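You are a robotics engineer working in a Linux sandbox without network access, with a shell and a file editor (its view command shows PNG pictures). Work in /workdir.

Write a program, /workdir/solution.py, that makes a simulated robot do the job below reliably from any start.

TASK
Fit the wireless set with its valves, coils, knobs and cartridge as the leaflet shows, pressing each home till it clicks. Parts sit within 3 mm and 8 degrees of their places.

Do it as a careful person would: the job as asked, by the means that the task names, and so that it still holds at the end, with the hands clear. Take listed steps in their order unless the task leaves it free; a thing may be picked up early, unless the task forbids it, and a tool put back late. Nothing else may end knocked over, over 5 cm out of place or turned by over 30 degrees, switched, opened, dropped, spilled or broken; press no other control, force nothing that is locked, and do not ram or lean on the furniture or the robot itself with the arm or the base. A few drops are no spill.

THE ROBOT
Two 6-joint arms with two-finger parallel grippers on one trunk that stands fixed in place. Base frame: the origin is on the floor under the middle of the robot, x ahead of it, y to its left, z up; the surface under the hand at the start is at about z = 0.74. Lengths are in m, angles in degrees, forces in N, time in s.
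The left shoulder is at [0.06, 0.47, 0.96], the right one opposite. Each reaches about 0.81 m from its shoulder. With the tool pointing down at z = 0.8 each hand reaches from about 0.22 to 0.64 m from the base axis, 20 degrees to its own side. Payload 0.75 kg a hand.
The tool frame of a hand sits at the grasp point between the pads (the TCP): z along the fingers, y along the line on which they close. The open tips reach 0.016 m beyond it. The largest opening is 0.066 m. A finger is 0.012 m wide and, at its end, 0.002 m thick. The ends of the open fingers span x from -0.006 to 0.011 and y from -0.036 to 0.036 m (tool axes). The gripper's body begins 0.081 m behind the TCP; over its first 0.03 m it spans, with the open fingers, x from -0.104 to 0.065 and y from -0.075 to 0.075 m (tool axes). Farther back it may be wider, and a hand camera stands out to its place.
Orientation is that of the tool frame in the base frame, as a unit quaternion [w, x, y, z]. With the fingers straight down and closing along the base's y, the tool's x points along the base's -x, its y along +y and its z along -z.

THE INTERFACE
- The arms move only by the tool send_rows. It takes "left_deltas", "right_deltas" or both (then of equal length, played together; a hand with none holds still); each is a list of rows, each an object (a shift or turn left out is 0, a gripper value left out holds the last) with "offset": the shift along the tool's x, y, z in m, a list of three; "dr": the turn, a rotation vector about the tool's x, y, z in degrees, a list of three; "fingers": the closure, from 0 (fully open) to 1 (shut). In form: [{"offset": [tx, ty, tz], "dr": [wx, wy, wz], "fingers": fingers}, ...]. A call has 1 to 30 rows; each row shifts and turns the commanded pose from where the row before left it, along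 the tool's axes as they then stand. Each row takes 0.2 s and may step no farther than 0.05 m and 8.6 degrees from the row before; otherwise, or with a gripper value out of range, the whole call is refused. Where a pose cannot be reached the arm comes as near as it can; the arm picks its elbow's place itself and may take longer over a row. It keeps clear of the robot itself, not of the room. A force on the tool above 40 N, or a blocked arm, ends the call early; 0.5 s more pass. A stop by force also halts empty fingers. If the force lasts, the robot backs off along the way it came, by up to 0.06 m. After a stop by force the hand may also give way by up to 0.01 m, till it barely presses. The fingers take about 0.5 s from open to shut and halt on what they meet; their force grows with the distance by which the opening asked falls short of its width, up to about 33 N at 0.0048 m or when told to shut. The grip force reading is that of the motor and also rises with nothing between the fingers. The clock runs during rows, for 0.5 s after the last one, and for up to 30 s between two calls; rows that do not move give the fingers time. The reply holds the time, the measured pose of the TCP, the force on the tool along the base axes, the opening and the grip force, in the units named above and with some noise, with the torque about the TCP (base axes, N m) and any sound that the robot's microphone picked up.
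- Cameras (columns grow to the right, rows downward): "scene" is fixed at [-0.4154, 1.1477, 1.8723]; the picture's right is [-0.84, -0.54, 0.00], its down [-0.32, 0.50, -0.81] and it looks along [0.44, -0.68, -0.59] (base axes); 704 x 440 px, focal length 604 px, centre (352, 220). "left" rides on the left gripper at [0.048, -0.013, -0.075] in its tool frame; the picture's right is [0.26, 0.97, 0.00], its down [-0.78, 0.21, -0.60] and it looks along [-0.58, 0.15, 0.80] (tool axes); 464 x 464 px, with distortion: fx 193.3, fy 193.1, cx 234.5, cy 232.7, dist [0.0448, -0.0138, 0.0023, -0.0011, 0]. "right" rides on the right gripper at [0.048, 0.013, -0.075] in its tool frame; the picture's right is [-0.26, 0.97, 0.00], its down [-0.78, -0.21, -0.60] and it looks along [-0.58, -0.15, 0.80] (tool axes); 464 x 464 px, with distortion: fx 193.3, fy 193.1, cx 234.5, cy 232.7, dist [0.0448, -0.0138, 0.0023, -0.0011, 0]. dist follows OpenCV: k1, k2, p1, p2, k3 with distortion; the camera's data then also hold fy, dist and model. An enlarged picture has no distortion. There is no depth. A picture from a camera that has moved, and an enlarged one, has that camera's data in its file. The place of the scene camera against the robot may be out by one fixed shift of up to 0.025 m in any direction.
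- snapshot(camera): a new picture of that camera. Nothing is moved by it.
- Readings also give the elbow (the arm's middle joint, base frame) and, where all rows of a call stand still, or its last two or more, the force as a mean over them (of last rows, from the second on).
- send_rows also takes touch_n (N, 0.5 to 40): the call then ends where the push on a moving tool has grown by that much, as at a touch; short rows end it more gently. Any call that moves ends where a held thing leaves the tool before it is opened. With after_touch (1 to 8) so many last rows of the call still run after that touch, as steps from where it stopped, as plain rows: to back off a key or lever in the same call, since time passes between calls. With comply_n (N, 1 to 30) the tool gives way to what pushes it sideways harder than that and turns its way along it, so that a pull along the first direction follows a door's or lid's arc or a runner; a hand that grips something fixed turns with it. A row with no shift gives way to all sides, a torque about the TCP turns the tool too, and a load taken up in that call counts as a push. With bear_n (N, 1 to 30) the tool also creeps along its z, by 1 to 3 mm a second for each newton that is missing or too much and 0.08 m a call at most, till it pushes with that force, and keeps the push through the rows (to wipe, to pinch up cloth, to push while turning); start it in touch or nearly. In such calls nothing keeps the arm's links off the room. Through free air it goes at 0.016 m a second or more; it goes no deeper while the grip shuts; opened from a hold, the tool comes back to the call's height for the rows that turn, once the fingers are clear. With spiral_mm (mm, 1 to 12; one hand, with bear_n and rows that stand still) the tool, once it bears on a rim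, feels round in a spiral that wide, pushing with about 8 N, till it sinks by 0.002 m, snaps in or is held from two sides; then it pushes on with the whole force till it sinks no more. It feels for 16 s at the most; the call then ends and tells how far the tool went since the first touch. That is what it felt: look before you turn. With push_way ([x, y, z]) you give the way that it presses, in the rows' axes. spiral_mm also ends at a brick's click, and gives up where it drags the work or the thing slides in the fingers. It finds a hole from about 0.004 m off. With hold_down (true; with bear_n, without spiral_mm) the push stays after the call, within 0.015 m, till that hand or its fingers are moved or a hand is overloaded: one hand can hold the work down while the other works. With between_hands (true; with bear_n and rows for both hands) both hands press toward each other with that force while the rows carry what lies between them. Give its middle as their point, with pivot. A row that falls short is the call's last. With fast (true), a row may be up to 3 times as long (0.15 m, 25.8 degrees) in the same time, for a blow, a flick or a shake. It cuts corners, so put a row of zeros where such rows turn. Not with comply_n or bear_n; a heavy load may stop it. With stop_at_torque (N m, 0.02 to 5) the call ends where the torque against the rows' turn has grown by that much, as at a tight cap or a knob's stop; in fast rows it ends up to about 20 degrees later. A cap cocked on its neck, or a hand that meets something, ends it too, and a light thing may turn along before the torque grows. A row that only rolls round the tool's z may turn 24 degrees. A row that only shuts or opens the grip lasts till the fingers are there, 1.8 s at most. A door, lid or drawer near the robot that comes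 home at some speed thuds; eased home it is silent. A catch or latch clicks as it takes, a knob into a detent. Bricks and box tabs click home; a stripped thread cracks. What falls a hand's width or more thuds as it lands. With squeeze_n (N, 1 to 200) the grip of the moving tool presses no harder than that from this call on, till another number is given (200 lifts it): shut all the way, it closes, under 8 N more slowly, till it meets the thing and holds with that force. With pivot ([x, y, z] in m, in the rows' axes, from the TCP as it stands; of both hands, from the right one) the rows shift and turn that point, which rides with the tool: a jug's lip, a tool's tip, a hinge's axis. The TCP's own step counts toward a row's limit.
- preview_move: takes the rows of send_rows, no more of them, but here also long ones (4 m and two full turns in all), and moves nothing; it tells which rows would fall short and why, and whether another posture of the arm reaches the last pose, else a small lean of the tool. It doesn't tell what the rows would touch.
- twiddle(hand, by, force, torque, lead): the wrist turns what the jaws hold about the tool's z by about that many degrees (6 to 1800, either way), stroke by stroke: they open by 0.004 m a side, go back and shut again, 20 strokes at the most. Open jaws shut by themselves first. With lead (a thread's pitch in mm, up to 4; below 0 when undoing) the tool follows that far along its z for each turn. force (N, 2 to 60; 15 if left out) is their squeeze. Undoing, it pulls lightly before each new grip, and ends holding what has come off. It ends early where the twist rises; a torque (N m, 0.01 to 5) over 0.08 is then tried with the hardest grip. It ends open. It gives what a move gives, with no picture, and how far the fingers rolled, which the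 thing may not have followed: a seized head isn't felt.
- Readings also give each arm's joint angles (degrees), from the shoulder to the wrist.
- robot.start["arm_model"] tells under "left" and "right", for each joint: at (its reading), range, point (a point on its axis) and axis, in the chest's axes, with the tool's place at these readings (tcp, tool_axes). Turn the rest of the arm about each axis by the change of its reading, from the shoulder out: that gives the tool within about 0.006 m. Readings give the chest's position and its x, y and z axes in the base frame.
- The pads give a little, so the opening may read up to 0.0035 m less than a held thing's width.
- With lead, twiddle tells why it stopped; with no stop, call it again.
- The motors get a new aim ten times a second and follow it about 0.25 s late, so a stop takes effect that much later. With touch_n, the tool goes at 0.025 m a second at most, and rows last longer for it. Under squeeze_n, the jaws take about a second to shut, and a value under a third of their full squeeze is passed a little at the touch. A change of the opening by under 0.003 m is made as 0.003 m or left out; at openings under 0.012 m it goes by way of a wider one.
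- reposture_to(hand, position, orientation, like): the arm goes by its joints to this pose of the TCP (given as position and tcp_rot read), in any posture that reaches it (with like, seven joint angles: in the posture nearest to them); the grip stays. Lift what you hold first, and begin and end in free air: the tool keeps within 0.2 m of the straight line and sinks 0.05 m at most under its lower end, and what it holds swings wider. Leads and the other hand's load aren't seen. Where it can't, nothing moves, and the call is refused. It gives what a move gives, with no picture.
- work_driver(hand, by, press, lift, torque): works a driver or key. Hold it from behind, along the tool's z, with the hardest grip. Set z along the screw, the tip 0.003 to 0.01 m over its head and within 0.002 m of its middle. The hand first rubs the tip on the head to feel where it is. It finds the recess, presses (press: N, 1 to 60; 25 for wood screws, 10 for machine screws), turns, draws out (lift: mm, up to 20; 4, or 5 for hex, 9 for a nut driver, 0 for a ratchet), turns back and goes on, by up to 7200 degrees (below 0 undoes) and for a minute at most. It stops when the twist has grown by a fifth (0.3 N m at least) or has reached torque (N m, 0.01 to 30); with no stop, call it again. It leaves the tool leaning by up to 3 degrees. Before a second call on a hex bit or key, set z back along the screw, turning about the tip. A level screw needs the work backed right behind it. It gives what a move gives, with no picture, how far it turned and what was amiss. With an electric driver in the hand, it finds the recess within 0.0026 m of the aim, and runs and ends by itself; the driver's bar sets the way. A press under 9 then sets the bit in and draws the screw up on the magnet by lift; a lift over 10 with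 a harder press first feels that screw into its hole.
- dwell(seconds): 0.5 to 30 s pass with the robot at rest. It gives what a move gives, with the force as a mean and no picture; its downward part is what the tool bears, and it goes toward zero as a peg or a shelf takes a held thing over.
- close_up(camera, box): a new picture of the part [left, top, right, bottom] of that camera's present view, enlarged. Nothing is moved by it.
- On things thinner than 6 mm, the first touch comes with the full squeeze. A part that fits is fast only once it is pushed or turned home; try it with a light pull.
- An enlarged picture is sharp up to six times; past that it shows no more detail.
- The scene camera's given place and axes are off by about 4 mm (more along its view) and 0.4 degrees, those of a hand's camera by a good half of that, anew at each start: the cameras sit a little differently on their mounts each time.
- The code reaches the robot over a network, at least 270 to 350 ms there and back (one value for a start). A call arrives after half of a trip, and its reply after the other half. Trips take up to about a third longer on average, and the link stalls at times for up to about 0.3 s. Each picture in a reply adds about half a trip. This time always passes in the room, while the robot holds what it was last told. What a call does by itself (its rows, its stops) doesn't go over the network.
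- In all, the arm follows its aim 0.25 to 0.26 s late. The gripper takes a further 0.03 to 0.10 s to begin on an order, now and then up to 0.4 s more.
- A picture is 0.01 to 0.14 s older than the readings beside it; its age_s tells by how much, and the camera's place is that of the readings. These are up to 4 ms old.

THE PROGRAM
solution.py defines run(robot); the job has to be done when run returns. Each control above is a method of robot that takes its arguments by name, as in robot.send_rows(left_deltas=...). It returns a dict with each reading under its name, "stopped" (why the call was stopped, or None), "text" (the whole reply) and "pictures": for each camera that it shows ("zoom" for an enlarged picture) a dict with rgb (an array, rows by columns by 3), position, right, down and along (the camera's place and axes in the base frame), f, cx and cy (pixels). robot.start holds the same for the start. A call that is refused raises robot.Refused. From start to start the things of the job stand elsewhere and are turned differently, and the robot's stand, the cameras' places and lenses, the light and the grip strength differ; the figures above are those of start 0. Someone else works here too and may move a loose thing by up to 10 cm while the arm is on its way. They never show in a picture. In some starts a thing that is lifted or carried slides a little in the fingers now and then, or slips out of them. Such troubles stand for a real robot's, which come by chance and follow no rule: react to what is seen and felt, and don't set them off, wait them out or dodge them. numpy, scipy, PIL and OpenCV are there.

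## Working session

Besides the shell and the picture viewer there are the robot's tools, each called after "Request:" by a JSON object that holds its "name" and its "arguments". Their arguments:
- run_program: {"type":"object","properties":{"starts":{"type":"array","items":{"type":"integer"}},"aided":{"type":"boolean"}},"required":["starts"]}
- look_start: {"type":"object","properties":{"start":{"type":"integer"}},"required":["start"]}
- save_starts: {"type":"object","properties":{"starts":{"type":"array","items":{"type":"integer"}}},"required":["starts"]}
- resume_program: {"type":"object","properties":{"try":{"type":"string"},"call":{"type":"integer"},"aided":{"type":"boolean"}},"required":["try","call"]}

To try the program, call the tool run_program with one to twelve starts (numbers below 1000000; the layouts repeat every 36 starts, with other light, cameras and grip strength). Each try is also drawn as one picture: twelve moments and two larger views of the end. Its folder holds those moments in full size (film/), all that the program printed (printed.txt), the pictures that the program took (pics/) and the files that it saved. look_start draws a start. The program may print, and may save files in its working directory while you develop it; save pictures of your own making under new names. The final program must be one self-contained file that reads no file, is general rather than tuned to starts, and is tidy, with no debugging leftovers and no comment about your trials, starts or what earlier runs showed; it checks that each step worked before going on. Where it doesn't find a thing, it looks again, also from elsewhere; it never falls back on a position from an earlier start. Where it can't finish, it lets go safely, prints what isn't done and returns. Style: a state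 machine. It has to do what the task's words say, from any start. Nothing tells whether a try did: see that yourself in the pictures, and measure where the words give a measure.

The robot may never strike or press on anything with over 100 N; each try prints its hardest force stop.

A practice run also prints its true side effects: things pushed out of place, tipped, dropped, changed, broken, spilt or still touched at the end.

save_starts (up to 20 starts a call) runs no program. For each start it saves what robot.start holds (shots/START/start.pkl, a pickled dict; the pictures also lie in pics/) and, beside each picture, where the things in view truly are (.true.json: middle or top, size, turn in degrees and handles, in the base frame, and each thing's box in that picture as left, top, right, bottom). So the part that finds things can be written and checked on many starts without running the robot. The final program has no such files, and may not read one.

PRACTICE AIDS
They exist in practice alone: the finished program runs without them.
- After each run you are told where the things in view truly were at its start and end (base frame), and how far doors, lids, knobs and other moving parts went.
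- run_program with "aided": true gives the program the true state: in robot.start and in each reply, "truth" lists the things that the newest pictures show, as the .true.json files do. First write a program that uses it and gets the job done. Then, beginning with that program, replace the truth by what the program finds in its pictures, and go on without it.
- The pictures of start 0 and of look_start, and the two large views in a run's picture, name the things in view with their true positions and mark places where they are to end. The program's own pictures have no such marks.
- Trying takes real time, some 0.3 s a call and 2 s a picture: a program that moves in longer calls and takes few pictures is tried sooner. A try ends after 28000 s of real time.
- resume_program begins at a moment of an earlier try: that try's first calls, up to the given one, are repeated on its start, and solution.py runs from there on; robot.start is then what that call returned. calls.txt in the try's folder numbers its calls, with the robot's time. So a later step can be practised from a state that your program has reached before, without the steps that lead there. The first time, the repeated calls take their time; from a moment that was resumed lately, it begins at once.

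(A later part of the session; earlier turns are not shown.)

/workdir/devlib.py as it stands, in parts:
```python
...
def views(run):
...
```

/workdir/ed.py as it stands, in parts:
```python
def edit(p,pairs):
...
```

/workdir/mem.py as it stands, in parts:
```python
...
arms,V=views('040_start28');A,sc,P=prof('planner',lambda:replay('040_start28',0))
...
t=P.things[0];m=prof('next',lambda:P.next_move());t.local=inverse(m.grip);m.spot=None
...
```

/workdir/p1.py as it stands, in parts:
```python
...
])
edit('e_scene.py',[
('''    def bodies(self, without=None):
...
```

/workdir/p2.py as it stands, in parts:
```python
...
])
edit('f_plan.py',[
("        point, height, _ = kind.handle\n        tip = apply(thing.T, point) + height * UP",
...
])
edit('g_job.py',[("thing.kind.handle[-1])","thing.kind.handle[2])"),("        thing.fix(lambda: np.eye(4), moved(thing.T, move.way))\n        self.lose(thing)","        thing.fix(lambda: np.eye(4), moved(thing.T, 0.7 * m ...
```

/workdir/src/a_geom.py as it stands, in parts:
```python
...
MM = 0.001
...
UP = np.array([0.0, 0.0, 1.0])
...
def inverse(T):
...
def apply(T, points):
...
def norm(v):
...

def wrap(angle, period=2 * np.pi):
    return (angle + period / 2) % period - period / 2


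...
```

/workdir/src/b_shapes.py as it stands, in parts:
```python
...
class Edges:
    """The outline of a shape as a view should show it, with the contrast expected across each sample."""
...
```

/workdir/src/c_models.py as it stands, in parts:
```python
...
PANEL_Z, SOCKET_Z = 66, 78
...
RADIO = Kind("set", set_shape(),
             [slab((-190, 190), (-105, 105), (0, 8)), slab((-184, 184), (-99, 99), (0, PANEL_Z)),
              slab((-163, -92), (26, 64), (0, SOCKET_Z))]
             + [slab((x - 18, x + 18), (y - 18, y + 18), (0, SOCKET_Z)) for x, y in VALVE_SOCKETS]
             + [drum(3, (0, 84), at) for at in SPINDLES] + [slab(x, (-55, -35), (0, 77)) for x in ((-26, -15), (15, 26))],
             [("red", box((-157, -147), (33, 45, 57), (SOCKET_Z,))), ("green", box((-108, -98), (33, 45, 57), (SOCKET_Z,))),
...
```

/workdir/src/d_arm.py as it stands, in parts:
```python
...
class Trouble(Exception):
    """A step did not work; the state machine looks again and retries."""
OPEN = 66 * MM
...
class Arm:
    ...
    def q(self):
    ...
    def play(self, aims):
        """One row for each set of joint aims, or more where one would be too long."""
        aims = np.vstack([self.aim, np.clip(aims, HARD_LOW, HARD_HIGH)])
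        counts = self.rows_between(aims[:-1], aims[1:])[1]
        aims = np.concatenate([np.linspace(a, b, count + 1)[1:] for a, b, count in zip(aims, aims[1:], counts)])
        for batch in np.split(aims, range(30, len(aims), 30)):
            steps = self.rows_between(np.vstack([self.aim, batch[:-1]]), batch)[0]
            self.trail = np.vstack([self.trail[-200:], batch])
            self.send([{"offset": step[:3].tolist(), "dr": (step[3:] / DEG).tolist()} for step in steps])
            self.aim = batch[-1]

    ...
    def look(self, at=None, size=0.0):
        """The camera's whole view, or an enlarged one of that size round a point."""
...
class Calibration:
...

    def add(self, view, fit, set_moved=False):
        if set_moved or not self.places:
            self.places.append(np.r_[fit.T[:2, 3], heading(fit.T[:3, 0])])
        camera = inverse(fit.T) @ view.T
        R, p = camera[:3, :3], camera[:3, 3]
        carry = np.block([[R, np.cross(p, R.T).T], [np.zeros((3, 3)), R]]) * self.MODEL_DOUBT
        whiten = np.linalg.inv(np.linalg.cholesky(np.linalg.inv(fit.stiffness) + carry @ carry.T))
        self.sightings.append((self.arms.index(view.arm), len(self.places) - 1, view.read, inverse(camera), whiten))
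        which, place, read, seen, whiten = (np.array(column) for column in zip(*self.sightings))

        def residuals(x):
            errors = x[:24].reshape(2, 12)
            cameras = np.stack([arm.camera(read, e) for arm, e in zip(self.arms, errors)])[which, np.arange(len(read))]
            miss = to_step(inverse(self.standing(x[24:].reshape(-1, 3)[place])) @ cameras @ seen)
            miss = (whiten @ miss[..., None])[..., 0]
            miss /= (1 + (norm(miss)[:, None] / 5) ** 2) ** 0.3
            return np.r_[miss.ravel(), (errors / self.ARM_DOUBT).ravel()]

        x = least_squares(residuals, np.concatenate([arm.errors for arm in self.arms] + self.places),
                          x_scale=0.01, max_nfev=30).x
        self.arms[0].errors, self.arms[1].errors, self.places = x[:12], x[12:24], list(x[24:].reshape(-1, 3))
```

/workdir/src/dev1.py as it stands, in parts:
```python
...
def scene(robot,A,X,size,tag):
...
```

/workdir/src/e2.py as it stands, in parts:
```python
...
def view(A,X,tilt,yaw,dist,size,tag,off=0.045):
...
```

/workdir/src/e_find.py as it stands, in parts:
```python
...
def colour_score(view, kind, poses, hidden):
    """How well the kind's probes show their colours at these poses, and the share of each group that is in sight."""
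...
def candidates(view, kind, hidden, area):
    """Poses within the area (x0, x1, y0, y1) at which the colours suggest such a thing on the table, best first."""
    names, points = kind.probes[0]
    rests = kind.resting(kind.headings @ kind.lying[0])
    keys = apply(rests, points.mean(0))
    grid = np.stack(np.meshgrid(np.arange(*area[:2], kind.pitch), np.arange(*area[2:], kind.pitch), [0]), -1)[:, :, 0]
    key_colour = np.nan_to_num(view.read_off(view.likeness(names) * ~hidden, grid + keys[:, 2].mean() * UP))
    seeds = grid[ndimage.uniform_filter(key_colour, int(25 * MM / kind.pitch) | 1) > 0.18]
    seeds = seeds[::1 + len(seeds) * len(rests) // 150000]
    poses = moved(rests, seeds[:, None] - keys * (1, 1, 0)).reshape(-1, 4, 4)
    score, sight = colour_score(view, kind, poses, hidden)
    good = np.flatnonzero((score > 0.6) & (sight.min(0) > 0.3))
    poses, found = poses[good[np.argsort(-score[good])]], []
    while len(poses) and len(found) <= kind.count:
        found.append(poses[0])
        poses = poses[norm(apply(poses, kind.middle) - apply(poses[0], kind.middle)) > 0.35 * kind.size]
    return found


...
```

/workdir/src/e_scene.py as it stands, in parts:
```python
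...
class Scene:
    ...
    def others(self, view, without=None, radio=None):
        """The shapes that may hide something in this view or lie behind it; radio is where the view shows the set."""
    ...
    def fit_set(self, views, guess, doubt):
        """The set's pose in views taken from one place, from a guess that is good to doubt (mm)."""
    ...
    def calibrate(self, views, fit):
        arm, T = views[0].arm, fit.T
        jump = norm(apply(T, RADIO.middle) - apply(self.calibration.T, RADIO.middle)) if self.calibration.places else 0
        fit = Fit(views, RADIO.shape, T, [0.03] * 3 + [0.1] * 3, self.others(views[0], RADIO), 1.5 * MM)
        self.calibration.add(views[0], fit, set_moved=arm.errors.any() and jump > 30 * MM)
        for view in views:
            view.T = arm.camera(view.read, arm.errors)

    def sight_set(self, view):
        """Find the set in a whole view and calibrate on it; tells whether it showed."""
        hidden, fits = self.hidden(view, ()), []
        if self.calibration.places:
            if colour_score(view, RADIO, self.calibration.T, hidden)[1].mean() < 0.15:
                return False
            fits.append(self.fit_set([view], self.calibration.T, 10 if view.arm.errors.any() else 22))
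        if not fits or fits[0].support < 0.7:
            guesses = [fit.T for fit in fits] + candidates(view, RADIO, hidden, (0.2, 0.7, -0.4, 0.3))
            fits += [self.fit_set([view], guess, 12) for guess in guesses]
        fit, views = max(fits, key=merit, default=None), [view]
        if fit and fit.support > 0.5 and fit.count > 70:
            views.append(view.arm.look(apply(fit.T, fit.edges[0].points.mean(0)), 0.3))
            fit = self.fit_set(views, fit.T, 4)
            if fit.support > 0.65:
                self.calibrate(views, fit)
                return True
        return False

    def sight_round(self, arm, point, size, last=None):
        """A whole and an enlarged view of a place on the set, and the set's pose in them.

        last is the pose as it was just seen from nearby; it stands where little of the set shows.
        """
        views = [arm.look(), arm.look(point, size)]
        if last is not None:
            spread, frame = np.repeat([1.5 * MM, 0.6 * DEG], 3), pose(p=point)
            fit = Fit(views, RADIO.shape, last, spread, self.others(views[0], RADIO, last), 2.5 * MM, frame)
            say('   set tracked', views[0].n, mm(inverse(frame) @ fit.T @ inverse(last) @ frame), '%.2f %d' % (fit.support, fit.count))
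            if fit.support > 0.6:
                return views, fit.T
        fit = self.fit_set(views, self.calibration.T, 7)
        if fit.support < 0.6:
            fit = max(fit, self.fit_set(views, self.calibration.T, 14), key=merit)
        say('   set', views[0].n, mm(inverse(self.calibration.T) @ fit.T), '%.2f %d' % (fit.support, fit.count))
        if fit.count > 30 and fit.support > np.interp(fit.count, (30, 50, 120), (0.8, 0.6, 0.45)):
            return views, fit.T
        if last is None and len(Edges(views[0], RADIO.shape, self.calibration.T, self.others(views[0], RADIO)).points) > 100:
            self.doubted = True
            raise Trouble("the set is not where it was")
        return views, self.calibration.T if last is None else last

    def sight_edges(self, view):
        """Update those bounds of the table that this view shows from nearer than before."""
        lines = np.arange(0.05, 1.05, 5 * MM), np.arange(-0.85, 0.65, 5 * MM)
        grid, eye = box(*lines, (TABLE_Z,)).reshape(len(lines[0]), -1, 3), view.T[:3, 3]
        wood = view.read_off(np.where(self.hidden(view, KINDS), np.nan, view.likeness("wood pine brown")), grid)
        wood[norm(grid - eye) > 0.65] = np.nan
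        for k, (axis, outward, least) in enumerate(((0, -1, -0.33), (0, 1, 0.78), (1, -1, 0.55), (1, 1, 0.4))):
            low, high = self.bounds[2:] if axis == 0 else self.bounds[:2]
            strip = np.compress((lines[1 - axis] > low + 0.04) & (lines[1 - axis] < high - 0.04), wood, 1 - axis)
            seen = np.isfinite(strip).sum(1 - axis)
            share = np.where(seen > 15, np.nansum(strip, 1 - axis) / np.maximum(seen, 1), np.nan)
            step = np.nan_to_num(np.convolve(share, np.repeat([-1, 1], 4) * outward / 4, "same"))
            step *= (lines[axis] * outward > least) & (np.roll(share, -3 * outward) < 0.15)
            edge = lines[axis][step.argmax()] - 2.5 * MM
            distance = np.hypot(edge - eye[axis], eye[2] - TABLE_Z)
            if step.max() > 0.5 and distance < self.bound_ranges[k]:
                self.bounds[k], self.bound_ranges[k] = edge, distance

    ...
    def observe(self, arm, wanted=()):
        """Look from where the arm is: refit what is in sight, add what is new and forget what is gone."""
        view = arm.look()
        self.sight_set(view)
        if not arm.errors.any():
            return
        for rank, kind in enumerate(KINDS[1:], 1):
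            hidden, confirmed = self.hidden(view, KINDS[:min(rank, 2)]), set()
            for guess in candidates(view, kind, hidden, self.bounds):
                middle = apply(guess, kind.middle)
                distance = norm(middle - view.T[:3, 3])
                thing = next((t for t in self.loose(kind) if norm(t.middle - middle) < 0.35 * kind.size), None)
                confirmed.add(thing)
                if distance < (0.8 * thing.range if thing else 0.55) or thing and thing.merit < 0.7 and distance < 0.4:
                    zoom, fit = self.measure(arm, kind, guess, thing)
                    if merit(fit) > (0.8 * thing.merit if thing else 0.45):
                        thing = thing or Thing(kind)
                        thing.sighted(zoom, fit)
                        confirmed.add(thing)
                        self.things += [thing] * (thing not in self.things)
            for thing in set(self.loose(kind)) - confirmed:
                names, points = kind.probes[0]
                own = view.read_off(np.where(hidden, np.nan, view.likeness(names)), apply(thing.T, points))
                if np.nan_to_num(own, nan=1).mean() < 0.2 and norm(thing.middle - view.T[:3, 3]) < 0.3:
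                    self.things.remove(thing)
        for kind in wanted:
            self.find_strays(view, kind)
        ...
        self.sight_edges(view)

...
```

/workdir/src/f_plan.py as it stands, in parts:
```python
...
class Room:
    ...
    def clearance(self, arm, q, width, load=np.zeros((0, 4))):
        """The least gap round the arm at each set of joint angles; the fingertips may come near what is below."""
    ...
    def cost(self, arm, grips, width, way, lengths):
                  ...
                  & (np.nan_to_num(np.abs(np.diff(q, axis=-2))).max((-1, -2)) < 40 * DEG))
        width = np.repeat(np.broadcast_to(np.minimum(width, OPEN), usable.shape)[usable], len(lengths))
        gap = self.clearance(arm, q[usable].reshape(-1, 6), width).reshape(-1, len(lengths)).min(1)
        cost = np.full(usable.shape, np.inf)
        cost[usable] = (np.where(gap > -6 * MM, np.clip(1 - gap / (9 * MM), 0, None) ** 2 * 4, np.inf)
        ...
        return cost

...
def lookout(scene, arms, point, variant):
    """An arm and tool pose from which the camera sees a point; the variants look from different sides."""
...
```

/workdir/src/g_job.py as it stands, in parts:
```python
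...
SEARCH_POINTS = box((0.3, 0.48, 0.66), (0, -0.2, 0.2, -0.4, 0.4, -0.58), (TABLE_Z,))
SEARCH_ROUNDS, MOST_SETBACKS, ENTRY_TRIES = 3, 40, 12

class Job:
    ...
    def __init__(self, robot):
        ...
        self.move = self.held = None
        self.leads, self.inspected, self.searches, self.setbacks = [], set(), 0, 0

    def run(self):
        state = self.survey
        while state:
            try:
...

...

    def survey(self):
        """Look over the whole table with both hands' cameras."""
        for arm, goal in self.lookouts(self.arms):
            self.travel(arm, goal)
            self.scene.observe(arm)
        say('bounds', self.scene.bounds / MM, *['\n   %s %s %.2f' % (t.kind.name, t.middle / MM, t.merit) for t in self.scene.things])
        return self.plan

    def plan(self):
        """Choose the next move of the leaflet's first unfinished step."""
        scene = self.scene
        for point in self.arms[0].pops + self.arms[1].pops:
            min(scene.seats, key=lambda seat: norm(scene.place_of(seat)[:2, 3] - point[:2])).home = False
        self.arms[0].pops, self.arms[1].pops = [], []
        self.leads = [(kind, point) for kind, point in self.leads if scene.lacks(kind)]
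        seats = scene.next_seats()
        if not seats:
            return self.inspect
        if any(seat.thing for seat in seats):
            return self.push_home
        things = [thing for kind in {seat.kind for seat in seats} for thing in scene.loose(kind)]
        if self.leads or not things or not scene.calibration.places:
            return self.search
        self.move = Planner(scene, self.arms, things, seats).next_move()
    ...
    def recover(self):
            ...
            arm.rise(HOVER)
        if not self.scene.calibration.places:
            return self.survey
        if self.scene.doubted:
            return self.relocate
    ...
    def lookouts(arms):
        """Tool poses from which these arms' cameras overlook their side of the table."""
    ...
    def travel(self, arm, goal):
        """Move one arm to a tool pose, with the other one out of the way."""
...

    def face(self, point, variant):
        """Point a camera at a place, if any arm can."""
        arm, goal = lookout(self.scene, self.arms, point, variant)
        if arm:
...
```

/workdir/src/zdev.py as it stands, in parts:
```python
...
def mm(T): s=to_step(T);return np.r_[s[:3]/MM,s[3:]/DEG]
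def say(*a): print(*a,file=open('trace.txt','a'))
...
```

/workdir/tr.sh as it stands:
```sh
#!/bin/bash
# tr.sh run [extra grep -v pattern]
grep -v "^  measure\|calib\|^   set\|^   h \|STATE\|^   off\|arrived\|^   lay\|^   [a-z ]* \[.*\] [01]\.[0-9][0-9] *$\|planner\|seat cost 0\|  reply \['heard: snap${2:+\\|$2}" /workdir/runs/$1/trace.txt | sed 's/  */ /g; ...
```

View /workdir/v/m.png

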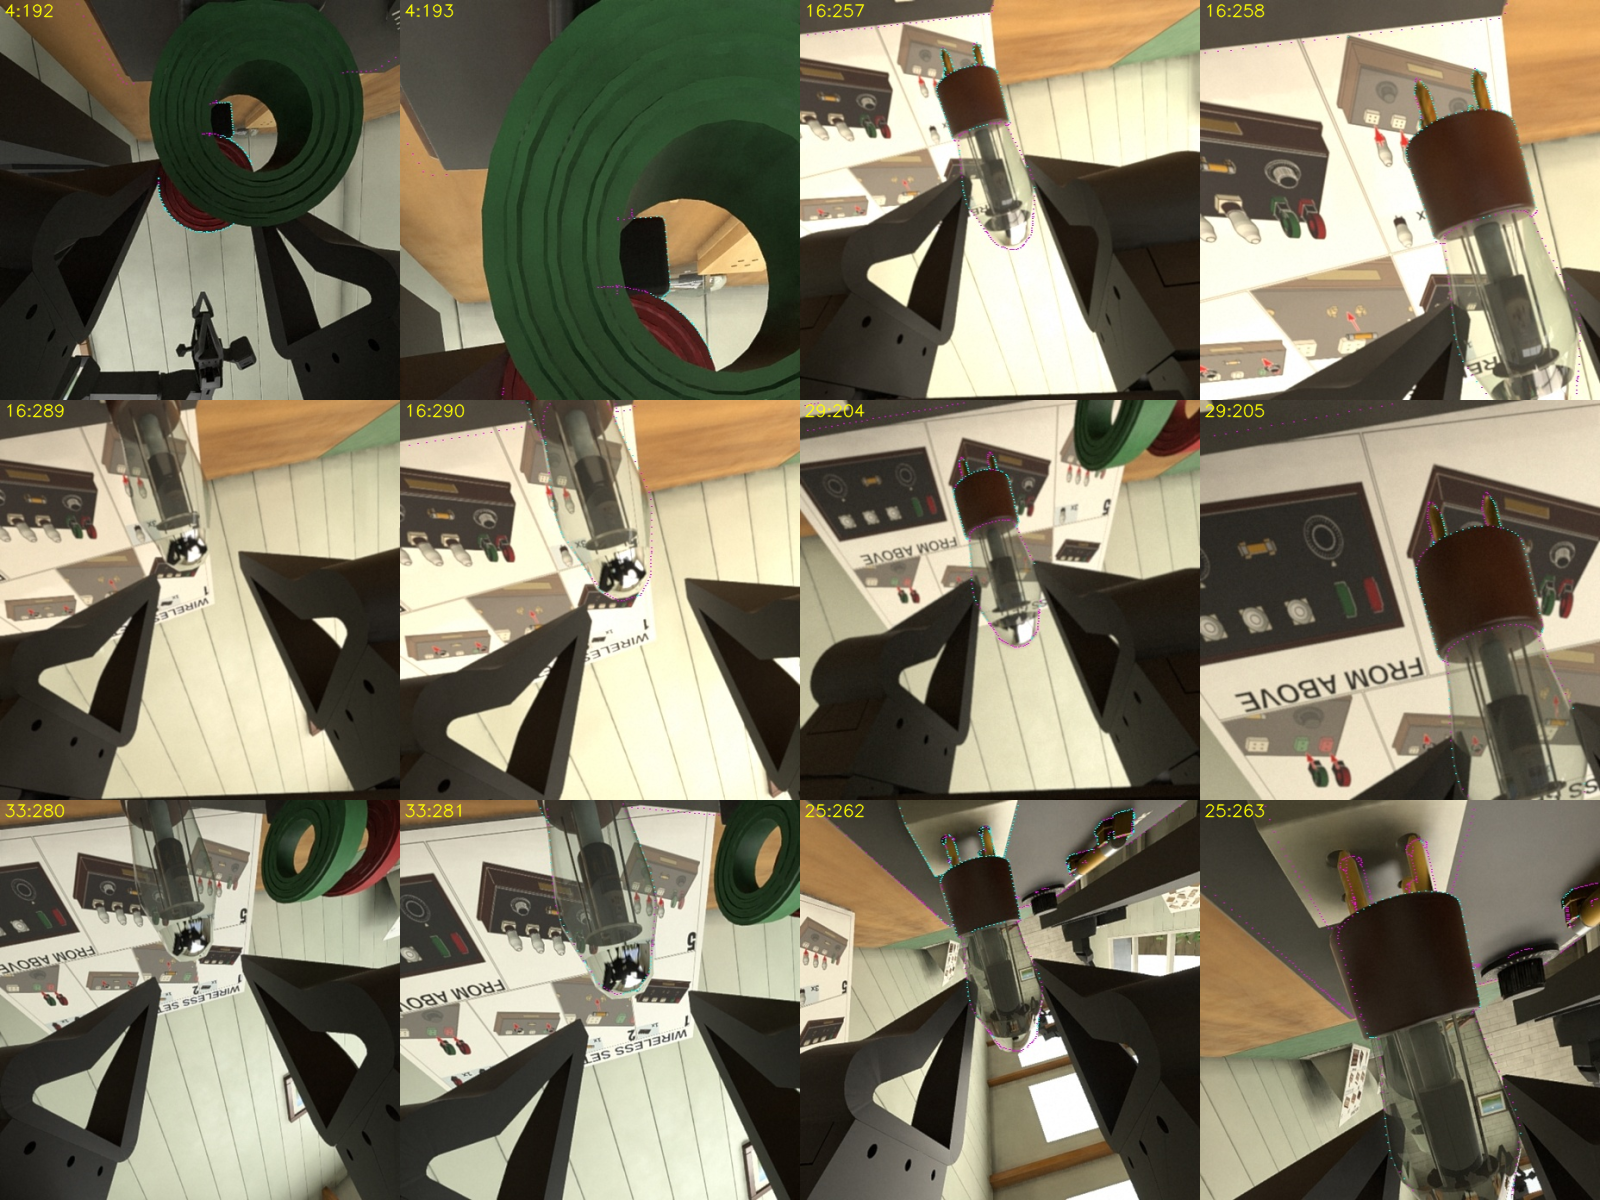

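```bash
cd /workdir && python3 - <<'E'
from ed import edit
edit('g_job.py',[
("SEARCH_ROUNDS, MOST_SETBACKS, ENTRY_TRIES = 3, 40, 12","SET_SIGHTINGS, SEARCH_ROUNDS, MOST_SETBACKS, ENTRY_TRIES = 4, 3, 40, 12"),
("""        self.leads, self.inspected, self.searches, self.setbacks = [], set(), 0, 0
""","""        self.unseen, self.postponed = list(self.lookouts(self.arms)), []
        self.angles = [(arm, variant) for arm in self.arms[::-1] for variant in (1, 2, 3, 0, 1.5, 2.5)]
        self.leads, self.inspected, self.searches, self.setbacks = [], set(), 0, 0
"""),
("        state = self.survey\n","        state = self.plan\n"),
(("    def survey(self):","        scene = self.scene\n        for point in self.arms[0].pops"),
'''    def survey(self):
        """Look over the table from the next lookout; one whose arm has not seen the set yet is kept for later."""
        arm, goal = self.unseen.pop(0)
        self.travel(arm, goal)
        self.scene.observe(arm)
        if not self.scene.calibration.count(arm):
            self.postponed.append((arm, goal))
        say('bounds', self.scene.bounds / MM, *['\\n   %s %s %.2f' % (t.kind.name, t.middle / MM, t.merit) for t in self.scene.things if not self.unseen])
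        return self.plan

    def calibrate(self):
        """Let a camera see the set from one more side, if it has not seen it often enough."""
        (arm, variant), calibration = self.angles.pop(0), self.scene.calibration
        if not self.angles:
            self.unseen = self.postponed.copy()
        if calibration.count(arm) < SET_SIGHTINGS and self.face(apply(calibration.T, PANEL_Z * MM * UP), variant, [arm]):
            self.scene.sight_set(arm.look())
        return self.plan

    def plan(self):
        """Choose the next move of the leaflet's first unfinished step."""
'''),
("""        self.arms[0].pops, self.arms[1].pops = [], []
""","""        self.arms[0].pops, self.arms[1].pops = [], []
        if self.unseen:
            return self.survey
        if not scene.calibration.places:
            return self.search
        if self.angles:
            return self.calibrate
"""),
("if self.leads or not things or not scene.calibration.places:","if self.leads or not things:"),
("""        if not self.scene.calibration.places:
            return self.survey
        if self.scene.doubted""","        if self.scene.doubted"),
('''    def face(self, point, variant):
        """Point a camera at a place, if any arm can."""
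        arm, goal = lookout(self.scene, self.arms, point, variant)''','''    def face(self, point, variant, arms=()):
        """Point a camera at a place, if any of these arms can."""
        arm, goal = lookout(self.scene, arms or self.arms, point, variant)'''),
])
edit('d_arm.py',[("    def add(self, view, fit, set_moved=False):",'''    def count(self, arm):
        """How often this arm has seen the set."""
        return sum(self.arms[sighting[0]] is arm for sighting in self.sightings)

    def add(self, view, fit, set_moved):''')])
edit('e_scene.py',[
("set_moved=arm.errors.any() and jump > 30 * MM","set_moved=self.calibration.count(arm) > 1 and jump > 30 * MM"),
("10 if view.arm.errors.any() else 22","10 if self.calibration.count(view.arm) else 22"),
("        if not arm.errors.any():","        if not self.calibration.count(arm):"),
(("        fit = self.fit_set(views, self.calibration.T, 7)","    def sight_edges"),
'''        guess = self.calibration.T if last is None else last
        fit = self.fit_set(views, guess, 7)
        if fit.support < 0.6:
            fit = max(fit, self.fit_set(views, self.calibration.T, 14), key=merit)
        say('   set', views[0].n, mm(inverse(self.calibration.T) @ fit.T), '%.2f %d' % (fit.support, fit.count))
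        near = norm(apply(fit.T @ inverse(guess), point) - point) < 35 * MM
        if near and fit.count > 30 and fit.support > np.interp(fit.count, (30, 50, 120), (0.8, 0.6, 0.45)):
            return views, fit.T
        due = len(Edges(views[0], RADIO.shape, guess, self.others(views[0], RADIO, guess)).points)
        if due > 100 and (last is None or not near or fit.support < 0.25):
            self.doubted = True
            raise Trouble("the set is not where it was")
        return views, guess

''')])
edit('a_geom.py',[("def wrap(angle, period=2 * np.pi):\n    return (angle + period / 2) % period - period / 2\n",
'''def batches(items, size):
    return np.split(items, range(size, len(items), size))
''')])
edit('d_arm.py',[("np.split(aims, range(30, len(aims), 30))","batches(aims, 30)")])
edit('e_find.py',[("""    score, sight = colour_score(view, kind, poses, hidden)
    good = np.flatnonzero((score > 0.6) & (sight.min(0) > 0.3))
""","""    scores = [colour_score(view, kind, batch, hidden) for batch in batches(poses, 10000)]
    score = np.concatenate([score * (sight.min(0) > 0.3) for score, sight in scores])
    good = np.flatnonzero(score > 0.6)
""")])
edit('f_plan.py',[("""        width = np.repeat(np.broadcast_to(np.minimum(width, OPEN), usable.shape)[usable], len(lengths))
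        gap = self.clearance(arm, q[usable].reshape(-1, 6), width).reshape(-1, len(lengths)).min(1)
""","""        widths = np.repeat(np.broadcast_to(np.minimum(width, OPEN), usable.shape)[usable], len(lengths))
        gap = [self.clearance(arm, *batch) for batch in zip(batches(q[usable].reshape(-1, 6), 1500), batches(widths, 1500))]
        gap = np.concatenate(gap).reshape(-1, len(lengths)).min(1)
""")])
E
grep -n "wrap(" src/[a-h]_*.py; python3 mem.py; python3 -c "
from devlib import *
import resource;print(resource.getrusage(0).ru_maxrss/1e3)"; sed -n '/def survey/,/def search/p' src/g_job.py
```

```text
planner 6 MB 0.1s
cand set 26 MB 0.1s
cand leaflet 23 MB 0.1s
cand coil block 19 MB 0.0s
cand valve block 20 MB 0.0s
cand cartridge rest 28 MB 0.2s
cand cartridge 9 MB 0.0s
cand knob 10 MB 0.0s
cand red coil 11 MB 0.0s
cand green coil 16 MB 0.0s
cand valve 27 MB 0.3s
render 13 MB 0.0s
next 1 MB 0.0s
lay 43 MB 1.6s
transfers 12 MB 1.2s
drags 6 MB 0.6s
look 0 MB 0.0s
seek 9 MB 0.1s
471.192
100.616
    def survey(self):
        """Look over the table from the next lookout; one whose arm has not seen the set yet is kept for later."""
        arm, goal = self.unseen.pop(0)
        self.travel(arm, goal)
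        self.scene.observe(arm)
        if not self.scene.calibration.count(arm):
            self.postponed.append((arm, goal))
        say('bounds', self.scene.bounds / MM, *['\n   %s %s %.2f' % (t.kind.name, t.middle / MM, t.merit) for t in self.scene.things if not self.unseen])
        return self.plan

    def calibrate(self):
        """Let a camera see the set from one more side, if it has not seen it often enough."""
        (arm, variant), calibration = self.angles.pop(0), self.scene.calibration
        if not self.angles:
            self.unseen = self.postponed.copy()
        if calibration.count(arm) < SET_SIGHTINGS and self.face(apply(calibration.T, PANEL_Z * MM * UP), variant, [arm]):
            self.scene.sight_set(arm.look())
        return self.plan

    def plan(self):
        """Choose the next move of the leaflet's first unfinished step."""
        scene = self.scene
        for point in self.arms[0].pops + self.arms[1].pops:
            min(scene.seats, key=lambda seat: norm(scene.place_of(seat)[:2, 3] - point[:2])).home = False
        self.arms[0].pops, self.arms[1].pops = [], []
        if self.unseen:
            return self.survey
        if not scene.calibration.places:
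            return self.search
        if self.angles:
            return self.calibrate
        self.leads = [(kind, point) for kind, point in self.leads if scene.lacks(kind)]
        seats = scene.next_seats()
        if not seats:
            return self.inspect
        if any(seat.thing for seat in seats):
            return self.push_home
        things = [thing for kind in {seat.kind for seat in seats} for thing in scene.loose(kind)]
        if self.leads or not things:
            return self.search
        self.move = Planner(scene, self.arms, things, seats).next_move()
        say('MOVE', self.move.thing.kind.name, self.move.arm.side, '%.1f' % self.move.cost, self.move.thing.middle / MM, 'drag %s' % (self.move.way / MM) if isinstance(self.move, Drag) else 'transfer' if self.move.spot is not None else '')
        return self.drag if isinstance(self.move, Drag) else self.approach

    def search(self):
```

```bash
cd /workdir && for r in 039_start20 040_start34; do awk '/MOVE knob/{exit} /ENTRY cart/{c=1} c' runs/$r/trace.txt | grep -v "tracked\|STATE\|^   set" | sed 's/  */ /g; s/\[ /[/g' | cut -c1-110; echo; done; for r in 039_start16 039_start23; do ./tr.sh $r "press [0-9]" | awk '/MOVE knob/{exit} /MOVE cart/{c=1} c'; done
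```

```text
 ENTRY cartridge 1 [-0.5 0.5 -1.3] aside [-0.3 0.8] [-0.3 0.8] bias [0. 0. 0.]
 press 7 [0.2 0.2 -1. ] [-3.9 -4.6 9.9] [-0. -0.2 -0.1]
 press 10 [0.1 0.9 -2.5] [0.5 -0. 12.1] [-0.1 -0.2 -0. ]
 off 99 [-0.9 -0.3 4.6 -0.9 0.4 -0. ] sup 0.83 force [-0.9 -0.4 1.9]
 PRESSED height 4.6 tilt 0.4 slid 2.2 False
 press 7 [-0. 0.3 -0.3] [-3.5 -3.8 10. ] [-0.1 -0.1 -0. ]
 press 10 [-0. 0.8 -0.6] [-2.6 -3. 11.3] [-0. -0.2 0. ]
 press 13 [0. 0.9 -1.6] [-0.5 -0.6 15.1] [-0.1 -0. -0.2]
 press 16 [0.1 1. -1.7] [-1.5 -1.7 17.5] [-0.1 -0. -0.2]
 press 19 [0. 0.7 -4. ] [0.4 -0.2 20. ] [-0. -0.2 -0.1]
 off 101 [-0.8 -0.2 2.5 -0.9 -2.7 -0.5] sup 0.89 force [0.8 0.5 3.9]
 PRESSED height 2.5 tilt 2.7 slid 4.5 False
 CHECK cartridge 103 [-0.6 -0.1 2.2 0.3 -0.1 -0.6] merit 0.83 clicked False
 arrived [-0.7 2.2 0.3]
 CHECK cartridge 105 [-0. -0. 3.9 0. -0.1 -0.8] merit 0.76 clicked False
 press 7 [-1.2 -1.8 -5.3] [0.3 0.3 4.5] [0.4 -0.6 0. ]
 press 10 [-0.9 -1.8 -5.4] [-1.6 -2.2 13.8] [0.3 -0.6 -0. ]
 press 13 [-0.6 -1.8 -5.5] [0.8 0.7 18.4] [0.3 -0.5 -0. ]
 press 16 [-0.7 -1.9 -5.6] [-2.2 -2.5 19.4] [0.2 -0.6 -0.1]
 press 19 [-0.6 -1.9 -5.8] [-0.3 -0.7 23.1] [0.2 -0.6 -0.1]
 reply ['heard: snap']
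 press 22 [-0.5 -2.5 -7.7] [-0.4 -1.4 23. ] [0.2 -0.6 -0.1]
 PUSHED height -3.0 True
 CHECK cartridge 107 [0. -0.1 2.4 0. -0.1 -0.2] merit 0.78 clicked True
 planner 2

 ENTRY cartridge 1 [-0.5 0.2 -1.3] aside [-0.2 -0.1] [-0.2 -0.1] bias [0. 0. 0.]
 press 7 [0.2 -0.2 -1. ] [-4.6 -6.2 7.5] [-0.1 0.1 -0. ]
 press 10 [0.1 -0. -1.8] [-3.7 -4.4 9.7] [-0.1 0.1 -0.1]
 press 13 [-0. -0.2 -4.4] [2.3 3. 13.4] [-0.1 0. -0.2]
 off 97 [0.6 0. 1.6 0.9 -2.1 -0.9] sup 0.67 force [-2.5 -3.9 0.2]
 PRESSED height 1.6 tilt 2.3 slid 1.2 False
 press 7 [0.1 -0. -0.1] [-4.7 -5.8 8.4] [-0.1 0.1 -0. ]
 press 10 [0.1 -0.1 0.1] [-4.2 -5.5 11.2] [-0.1 0.1 -0.1]
 press 13 [0.1 -0.1 0.1] [4.2 5.5 16. ] [-0.1 0.2 -0.1]
 press 16 [0.1 -0.1 -0. ] [-2.5 -3.3 16.8] [-0.2 0.1 -0.1]
 press 19 [0.1 -0.2 -0.1] [0.2 -0.2 18.7] [-0. 0.2 -0.2]
 press 22 [0.1 -0. -1.7] [-0.7 -1. 20.4] [0.1 0.2 -0.3]
 press 25 [0. 0. -4.4] [5.9 7.5 23.5] [0.1 0.2 -0.4]
 off 99 [0.9 0. 1. 1.1 -3. -0.6] sup 0.70 force [1.9 2.4 2.1]
 PRESSED height 1.0 tilt 3.1 slid 4.9 False
 CHECK cartridge 101 [-0.2 0. 3.6 -0.1 -0.3 -0.7] merit 0.75 clicked False
 arrived [-1.6 1.8 3.7]
 CHECK cartridge 103 [-0.1 0.2 2.9 0. -0.3 0.9] merit 0.57 clicked False
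 press 7 [-0.7 -0.7 -2.6] [0. -0.3 6.2] [0.3 0.1 0. ]
 reply ['heard: snap']
 press 10 [-1.1 -0.6 -5.7] [-2.8 -3.8 9.9] [0.5 0.3 0. ]
 PUSHED height -1.9 True
 CHECK cartridge 105 [-0. 0.3 1.6 0. 0.3 0.6] merit 0.54 clicked True
 planner 2

MOVE cartridge right 1.5 [544.5 -393.2 741.9] 
 grip right 0.3 opening 29 tilt 16 True
at grip [1.2 1.9 1.2 0.3 0.2 0.4] [-9.8 -2.7 4.4]
width 10.4 11.0
held 83 [-0.4 0.5 0.5 -0.2 -1.1 0.5] merit 0.68
held 84 [0.6 0.1 -0.7 -0.1 2.7 0.1] merit 0.47
 ENTRY cartridge 1 [1.3 -0.3 -1.7] aside [1.7 -0.5] [1.7 -0.5] bias [0. 0. 0.]
 PRESSED height 0.5 tilt 2.5 slid 0.8 False
held 97 [1.4 -0.5 -4.7 0.4 -4.4 0.4] merit 0.42
 PRESSED height 0.4 tilt 7.2 slid 5.7 False
 ENTRY cartridge 2 [0.7 -0.2 -1.7] aside [0.9 -0.5] [0.9 -0.5] bias [-0.3 0.1 -1. ]
 PRESSED height 2.2 tilt 6.2 slid 0.4 False
 ENTRY cartridge 3 [0.7 0.1 -0.6] aside [0.7 -0. ] [0.7 -0. ] bias [-0.2 0.2 -1.5]
 PRESSED height 5.2 tilt 0.4 slid 0.2 False
 PRESSED height 3.2 tilt 2.7 slid 0.9 False
 PRESSED height 3.4 tilt 3.4 slid 1.0 False
 PRESSED height 4.2 tilt 4.6 slid 1.8 False
 PRESSED height 4.4 tilt 5.3 slid 2.0 False
 CHECK cartridge 127 [-0.2 -0.2 2.2 -0. -0.5 -0.2] merit 0.58 clicked False
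 CHECK cartridge 129 [-0.3 0. 5.6 0.1 -0.4 0.3] merit 0.50 clicked False
 PUSHED height 0.3 True
 CHECK cartridge 131 [-1.5 0.7 4.5 -0.5 -2.3 0.9] merit 0.78 clicked True
MOVE cartridge right 0.7 [641.3 -508.7 744.1] 
 grip right 0.1 opening 29 tilt 15 True
at grip [0. -0.7 -0.5 0.6 -0.1 0.1] [2.6 0.3 1.5]
width 10.6 11.0
held 49 [0.1 -5.2 -0.6 -0.4 1.6 2. ] merit 0.65
held 50 [-0.2 -0.1 0.7 -0.2 -1.7 0.4] merit 0.62
 ENTRY cartridge 1 [-0.2 -0.9 -2.6] aside [0.3 -0.3] [0.3 -0.3] bias [0. 0. 0.]
 PRESSED height 0.6 tilt 4.7 slid 1.5 False
 PRESSED height 0.3 tilt 5.4 slid 2.5 False
 PRESSED height 0.1 tilt 6.6 slid 6.1 False
 ENTRY cartridge 2 [-0.7 -0.6 0.2] aside [-0.8 -0.7] [-0.8 -0.7] bias [-0.3 -0.4 -1.6]
 PRESSED height 4.8 tilt 0.5 slid 0.6 False
 PRESSED height 3.8 tilt 1.3 slid 0.9 False
 PRESSED height 3.2 tilt 2.4 slid 2.9 False
 PRESSED height 2.7 tilt 2.5 slid 2.9 False
 PRESSED height 3.1 tilt 2.4 slid 3.0 False
 CHECK cartridge 84 [-0.3 -0.3 5.7 -0. -0.3 -0.1] merit 0.78 clicked False
 CHECK cartridge 86 [-0.1 0.2 5.1 -0. 0. 0.3] merit 0.68 clicked False
 PUSHED height 1.6 True
 CHECK cartridge 88 [0.1 0.1 3.5 -0.1 0.1 0.6] merit 0.63 clicked True
```

```bash
cd /workdir && ./tr.sh 039_start14 "press [0-9]" | awk '/MOVE valve/{c++} c==1' | cut -c1-120 | head -50; echo; ./tr.sh 040_start28 "press [0-9]" | awk '/MOVE valve/{c++} c==1' | cut -c1-120 | head -40;  echo; ./tr.sh 040_start25 "press [0-9]" | awk '/MOVE valve/{c++} c==2' | cut -c1-120 | head -40
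```

```text
MOVE valve right 2.7 [433.3 -446.1 759.5] 
 grip right 3.9 opening 56 tilt 51 True
at grip [1.5 0.7 -1.6 -1.5 0.3 -0.2] [-9.5 -0.9 10.6]
width 34.8 38.0
held 283 [-0.9 5.1 -1. -2.2 -1.6 1.6] merit 0.72
held 284 [0. 0. -0. -0.6 -0.3 -0.2] merit 0.70
 ENTRY valve 1 [1.1 -1.7 2.4] aside [2.3 -3.5] [3.3 -5.2] bias [0. 0. 0.]
 ENTRY valve 2 [-3.6 5.3 5.6] aside [-0.6 1.2] [0.5 -0.3] bias [-0.7 1.1 1.4]
 PRESSED height 13.4 tilt 3.2 slid 1.0 False
 ENTRY valve 3 [0.4 2.5 1.4] aside [1.3 1.5] [2.7 -0.1] bias [-0.7 1.1 1.4]
 ENTRY valve 4 [-2.3 -0.4 1.3] aside [-1.5 -1.4] [-0.2 -3. ] bias [-0.8 1.1 1.4]
 ENTRY valve 5 [-0.8 2.1 1.4] aside [0.1 1.1] [1.4 -0.4] bias [-0.8 1. 1.4]
 PRESSED height 11.5 tilt 0.8 slid 0.3 False
 ENTRY valve 6 [-0.1 1.5 1.5] aside [0.9 0.5] [2.2 -1. ] bias [-0.9 1. 1.4]
 PRESSED height 11.1 tilt 1.8 slid 0.4 False
 ENTRY valve 7 [-2.6 2.8 1.8] aside [-1.4 1.5] [-0. 0.] bias [-0.9 1.1 1.5]
 PRESSED height 11.5 tilt 2.4 slid 0.1 False
 ENTRY valve 8 [-0.5 0.4 0.4] aside [-0.2 0.1] [1.2 -1.4] bias [-1.1 1.2 1.6]
 PRESSED height 9.7 tilt 2.5 slid 0.4 False
 ENTRY valve 9 [-1.3 -0.2 0.3] aside [-1.1 -0.5] [0.3 -2. ] bias [-0.6 0.7 0.9]
 PRESSED height 10.4 tilt 2.8 slid 0.3 False
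 ENTRY valve 10 [-1.3 -0.2 0.3] aside [-1.1 -0.4] [0.3 -2.1] bias [-0.4 0.4 0.6]
held 369 [-3.1 0.3 -0.9 -1. 1.4 1.7] merit 0.62
 PRESSED height 10.0 tilt 2.2 slid 3.2 False
 PRESSED height 7.6 tilt 2.5 slid 3.4 False
 PRESSED height 7.8 tilt 2.4 slid 3.5 False
 ENTRY valve 11 [-1.2 2.9 1.6] aside [0. 1.6] [1.6 -0.2] bias [-0.3 0.3 0.4]
 PRESSED height 11.6 tilt 3.2 slid 0.3 False
 PRESSED height 12.1 tilt 3.6 slid 0.7 False
 ENTRY valve 12 [-1.3 -0.3 -0.2] aside [-1.4 -0.1] [0.1 -1.9] bias [-0.8 0.9 1.1]
 PRESSED height 9.6 tilt 3.5 slid 1.0 False
held 396 [0.1 0.5 -1. -0.1 -0.3 -0.9] merit 0.65

MOVE valve right 0.0 [357.2 -572.5 757.5] 
 grip right 0.0 opening 56 tilt 36 True
at grip [-0.7 0.2 -0.6 -0.1 0.1 0.2] [3. -0.4 1.3]
width 36.1 38.0
held 247 [-0.1 0.4 1.6 0.7 0.3 -1. ] merit 0.78
held 248 [-0.3 0.4 -0.9 -1.6 0.5 -1.6] merit 0.59
 ENTRY valve 1 [1.3 0.3 2.2] aside [1.2 3. ] [1.2 5.6] bias [0. 0. 0.]
 ENTRY valve 2 [0.3 -0.6 2.2] aside [0.3 2. ] [0.3 4.6] bias [0. -1.6 1.3]
held 269 [-0.1 -0.7 0.2 1.3 -0.7 -1.8] merit 0.67
 ENTRY valve 3 [0.1 -1.5 0.3] aside [0.1 -1.1] [0.2 1.5] bias [0. -2.2 1.8]
 PRESSED height 10.0 tilt 5.6 slid 0.9 False
 ENTRY valve 4 [-1.4 0.8 -0.5] aside [-1.4 0.2] [-1.5 2.7] bias [0. -1.1 0.9]
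 PRESSED height 8.6 tilt 4.8 slid 0.2 False
 PRESSED height 8.4 tilt 6.5 slid 1.2 False
 ENTRY valve 5 [-0.3 -3. 0.6] aside [-0.3 -2.1] [-0.4 0.9] bias [-0. -0.1 0.1]
 PRESSED height 11.8 tilt 3.1 slid 1.1 False
 ENTRY valve 6 [-0. -2.4 0.6] aside [-0. -1.5] [-0.1 1.7] bias [0. -0.6 0.4]
 PRESSED height 11.1 tilt 1.6 slid 1.1 False
 ENTRY valve 7 [-0.8 -1.1 0.1] aside [-0.9 -0.9] [-0.9 2.4] bias [0. -0.8 0.5]
 PRESSED height 10.3 tilt 4.4 slid 0.6 False
 ENTRY valve 8 [0.9 0.4 1.6] aside [0.9 3.3] [0.9 7.2] bias [0. -0.4 0.3]
 ENTRY valve 9 [0. -2.4 0.5] aside [-0. -1.6] [-0.3 2.4] bias [-0. -1.9 1.1]
 PRESSED height 7.2 tilt 0.9 slid 0.2 False
 PRESSED height 5.4 tilt 1.1 slid 0.2 False
 PRESSED height 1.0 tilt 1.4 slid 0.6 True
 CHECK valve 335 [2.4 0.6 2.4 0.3 1.9 -179.1] merit 0.56 clicked True

MOVE valve right 0.8 [289.2 -410.2 758.1] 
 loosely 0.55
 grip right 0.8 opening 56 tilt 16 True
 loosely 0.61
at grip [0. -0.4 -0.7 -0.8 -3.5 -0.6] [0.5 0.6 1.6]
width 35.0 38.0
held 238 [-0.1 -0. -2.9 1.5 -3.6 0.6] merit 0.77
held 239 [-0.1 0.3 -1.1 -0.2 -1.4 -0.5] merit 0.68
 ENTRY valve 1 [-0.3 -1.1 0.1] aside [-0.3 -0.9] [-0.5 2.8] bias [0. 0. 0.]
 PRESSED height 11.3 tilt 2.3 slid 0.5 False
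 ENTRY valve 2 [-0.2 1.2 1.2] aside [-0.3 3.7] [-0.6 8. ] bias [0. -0.1 0.1]
 ENTRY valve 3 [-0.1 -0.2 -1. ] aside [-0. -2.2] [-0.3 2.1] bias [0.1 -1.5 0.7]
held 266 [-2.2 -0.1 -4.5 2. 2.4 -0.9] merit 0.75
 PRESSED height 10.7 tilt 2.8 slid 5.1 False
 ENTRY valve 4 [1.4 0.2 0.9] aside [1.3 2.4] [0.8 7.5] bias [-0. 0.6 -0.3]
 ENTRY valve 5 [-0.7 -0.3 -0.3] aside [-0.7 -1.1] [-1.1 4. ] bias [0.1 -1. 0.4]
held 283 [-3. -0.6 -2.9 -1. 4.8 -3.1] merit 0.76
 PRESSED height 10.4 tilt 7.2 slid 4.2 False
 ENTRY valve 6 [-0.8 -0.6 -0.6] aside [-0.7 -2.7] [-1.1 4.7] bias [-0. 0.1 -0. ]
 ENTRY valve 7 [-0. -0.3 -1.5] aside [0.5 -5.4] [-0.3 1.8] bias [-0.1 1.3 -0.4]
 ENTRY valve 8 [1. 4.4 0.5] aside [0.8 6.2] [0. 13.6] bias [-0.4 3.5 -1. ]
 ENTRY valve 9 [0. -0.5 -1.7] aside [0.7 -6.3] [-0.2 1.1] bias [-0. 0.3 -0.1]
 PRESSED height 6.7 tilt 2.1 slid 0.0 False
 PRESSED height 6.3 tilt 2.7 slid 0.1 False
 PRESSED height 5.8 tilt 2.9 slid 0.1 False
 PRESSED height 5.5 tilt 2.2 slid 0.5 False
 CHECK valve 321 [-0.2 -0. 6.3 4.9 0. -179.2] merit 0.09 clicked False
 CHECK valve 323 [-0.3 -0.1 6.5 5. -1. -179.2] merit 0.61 clicked False
 PUSHED height -1.4 True
 CHECK valve 325 [0. -0. 0.6 -0.4 0.1 -0. ] merit 0.51 clicked True
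```

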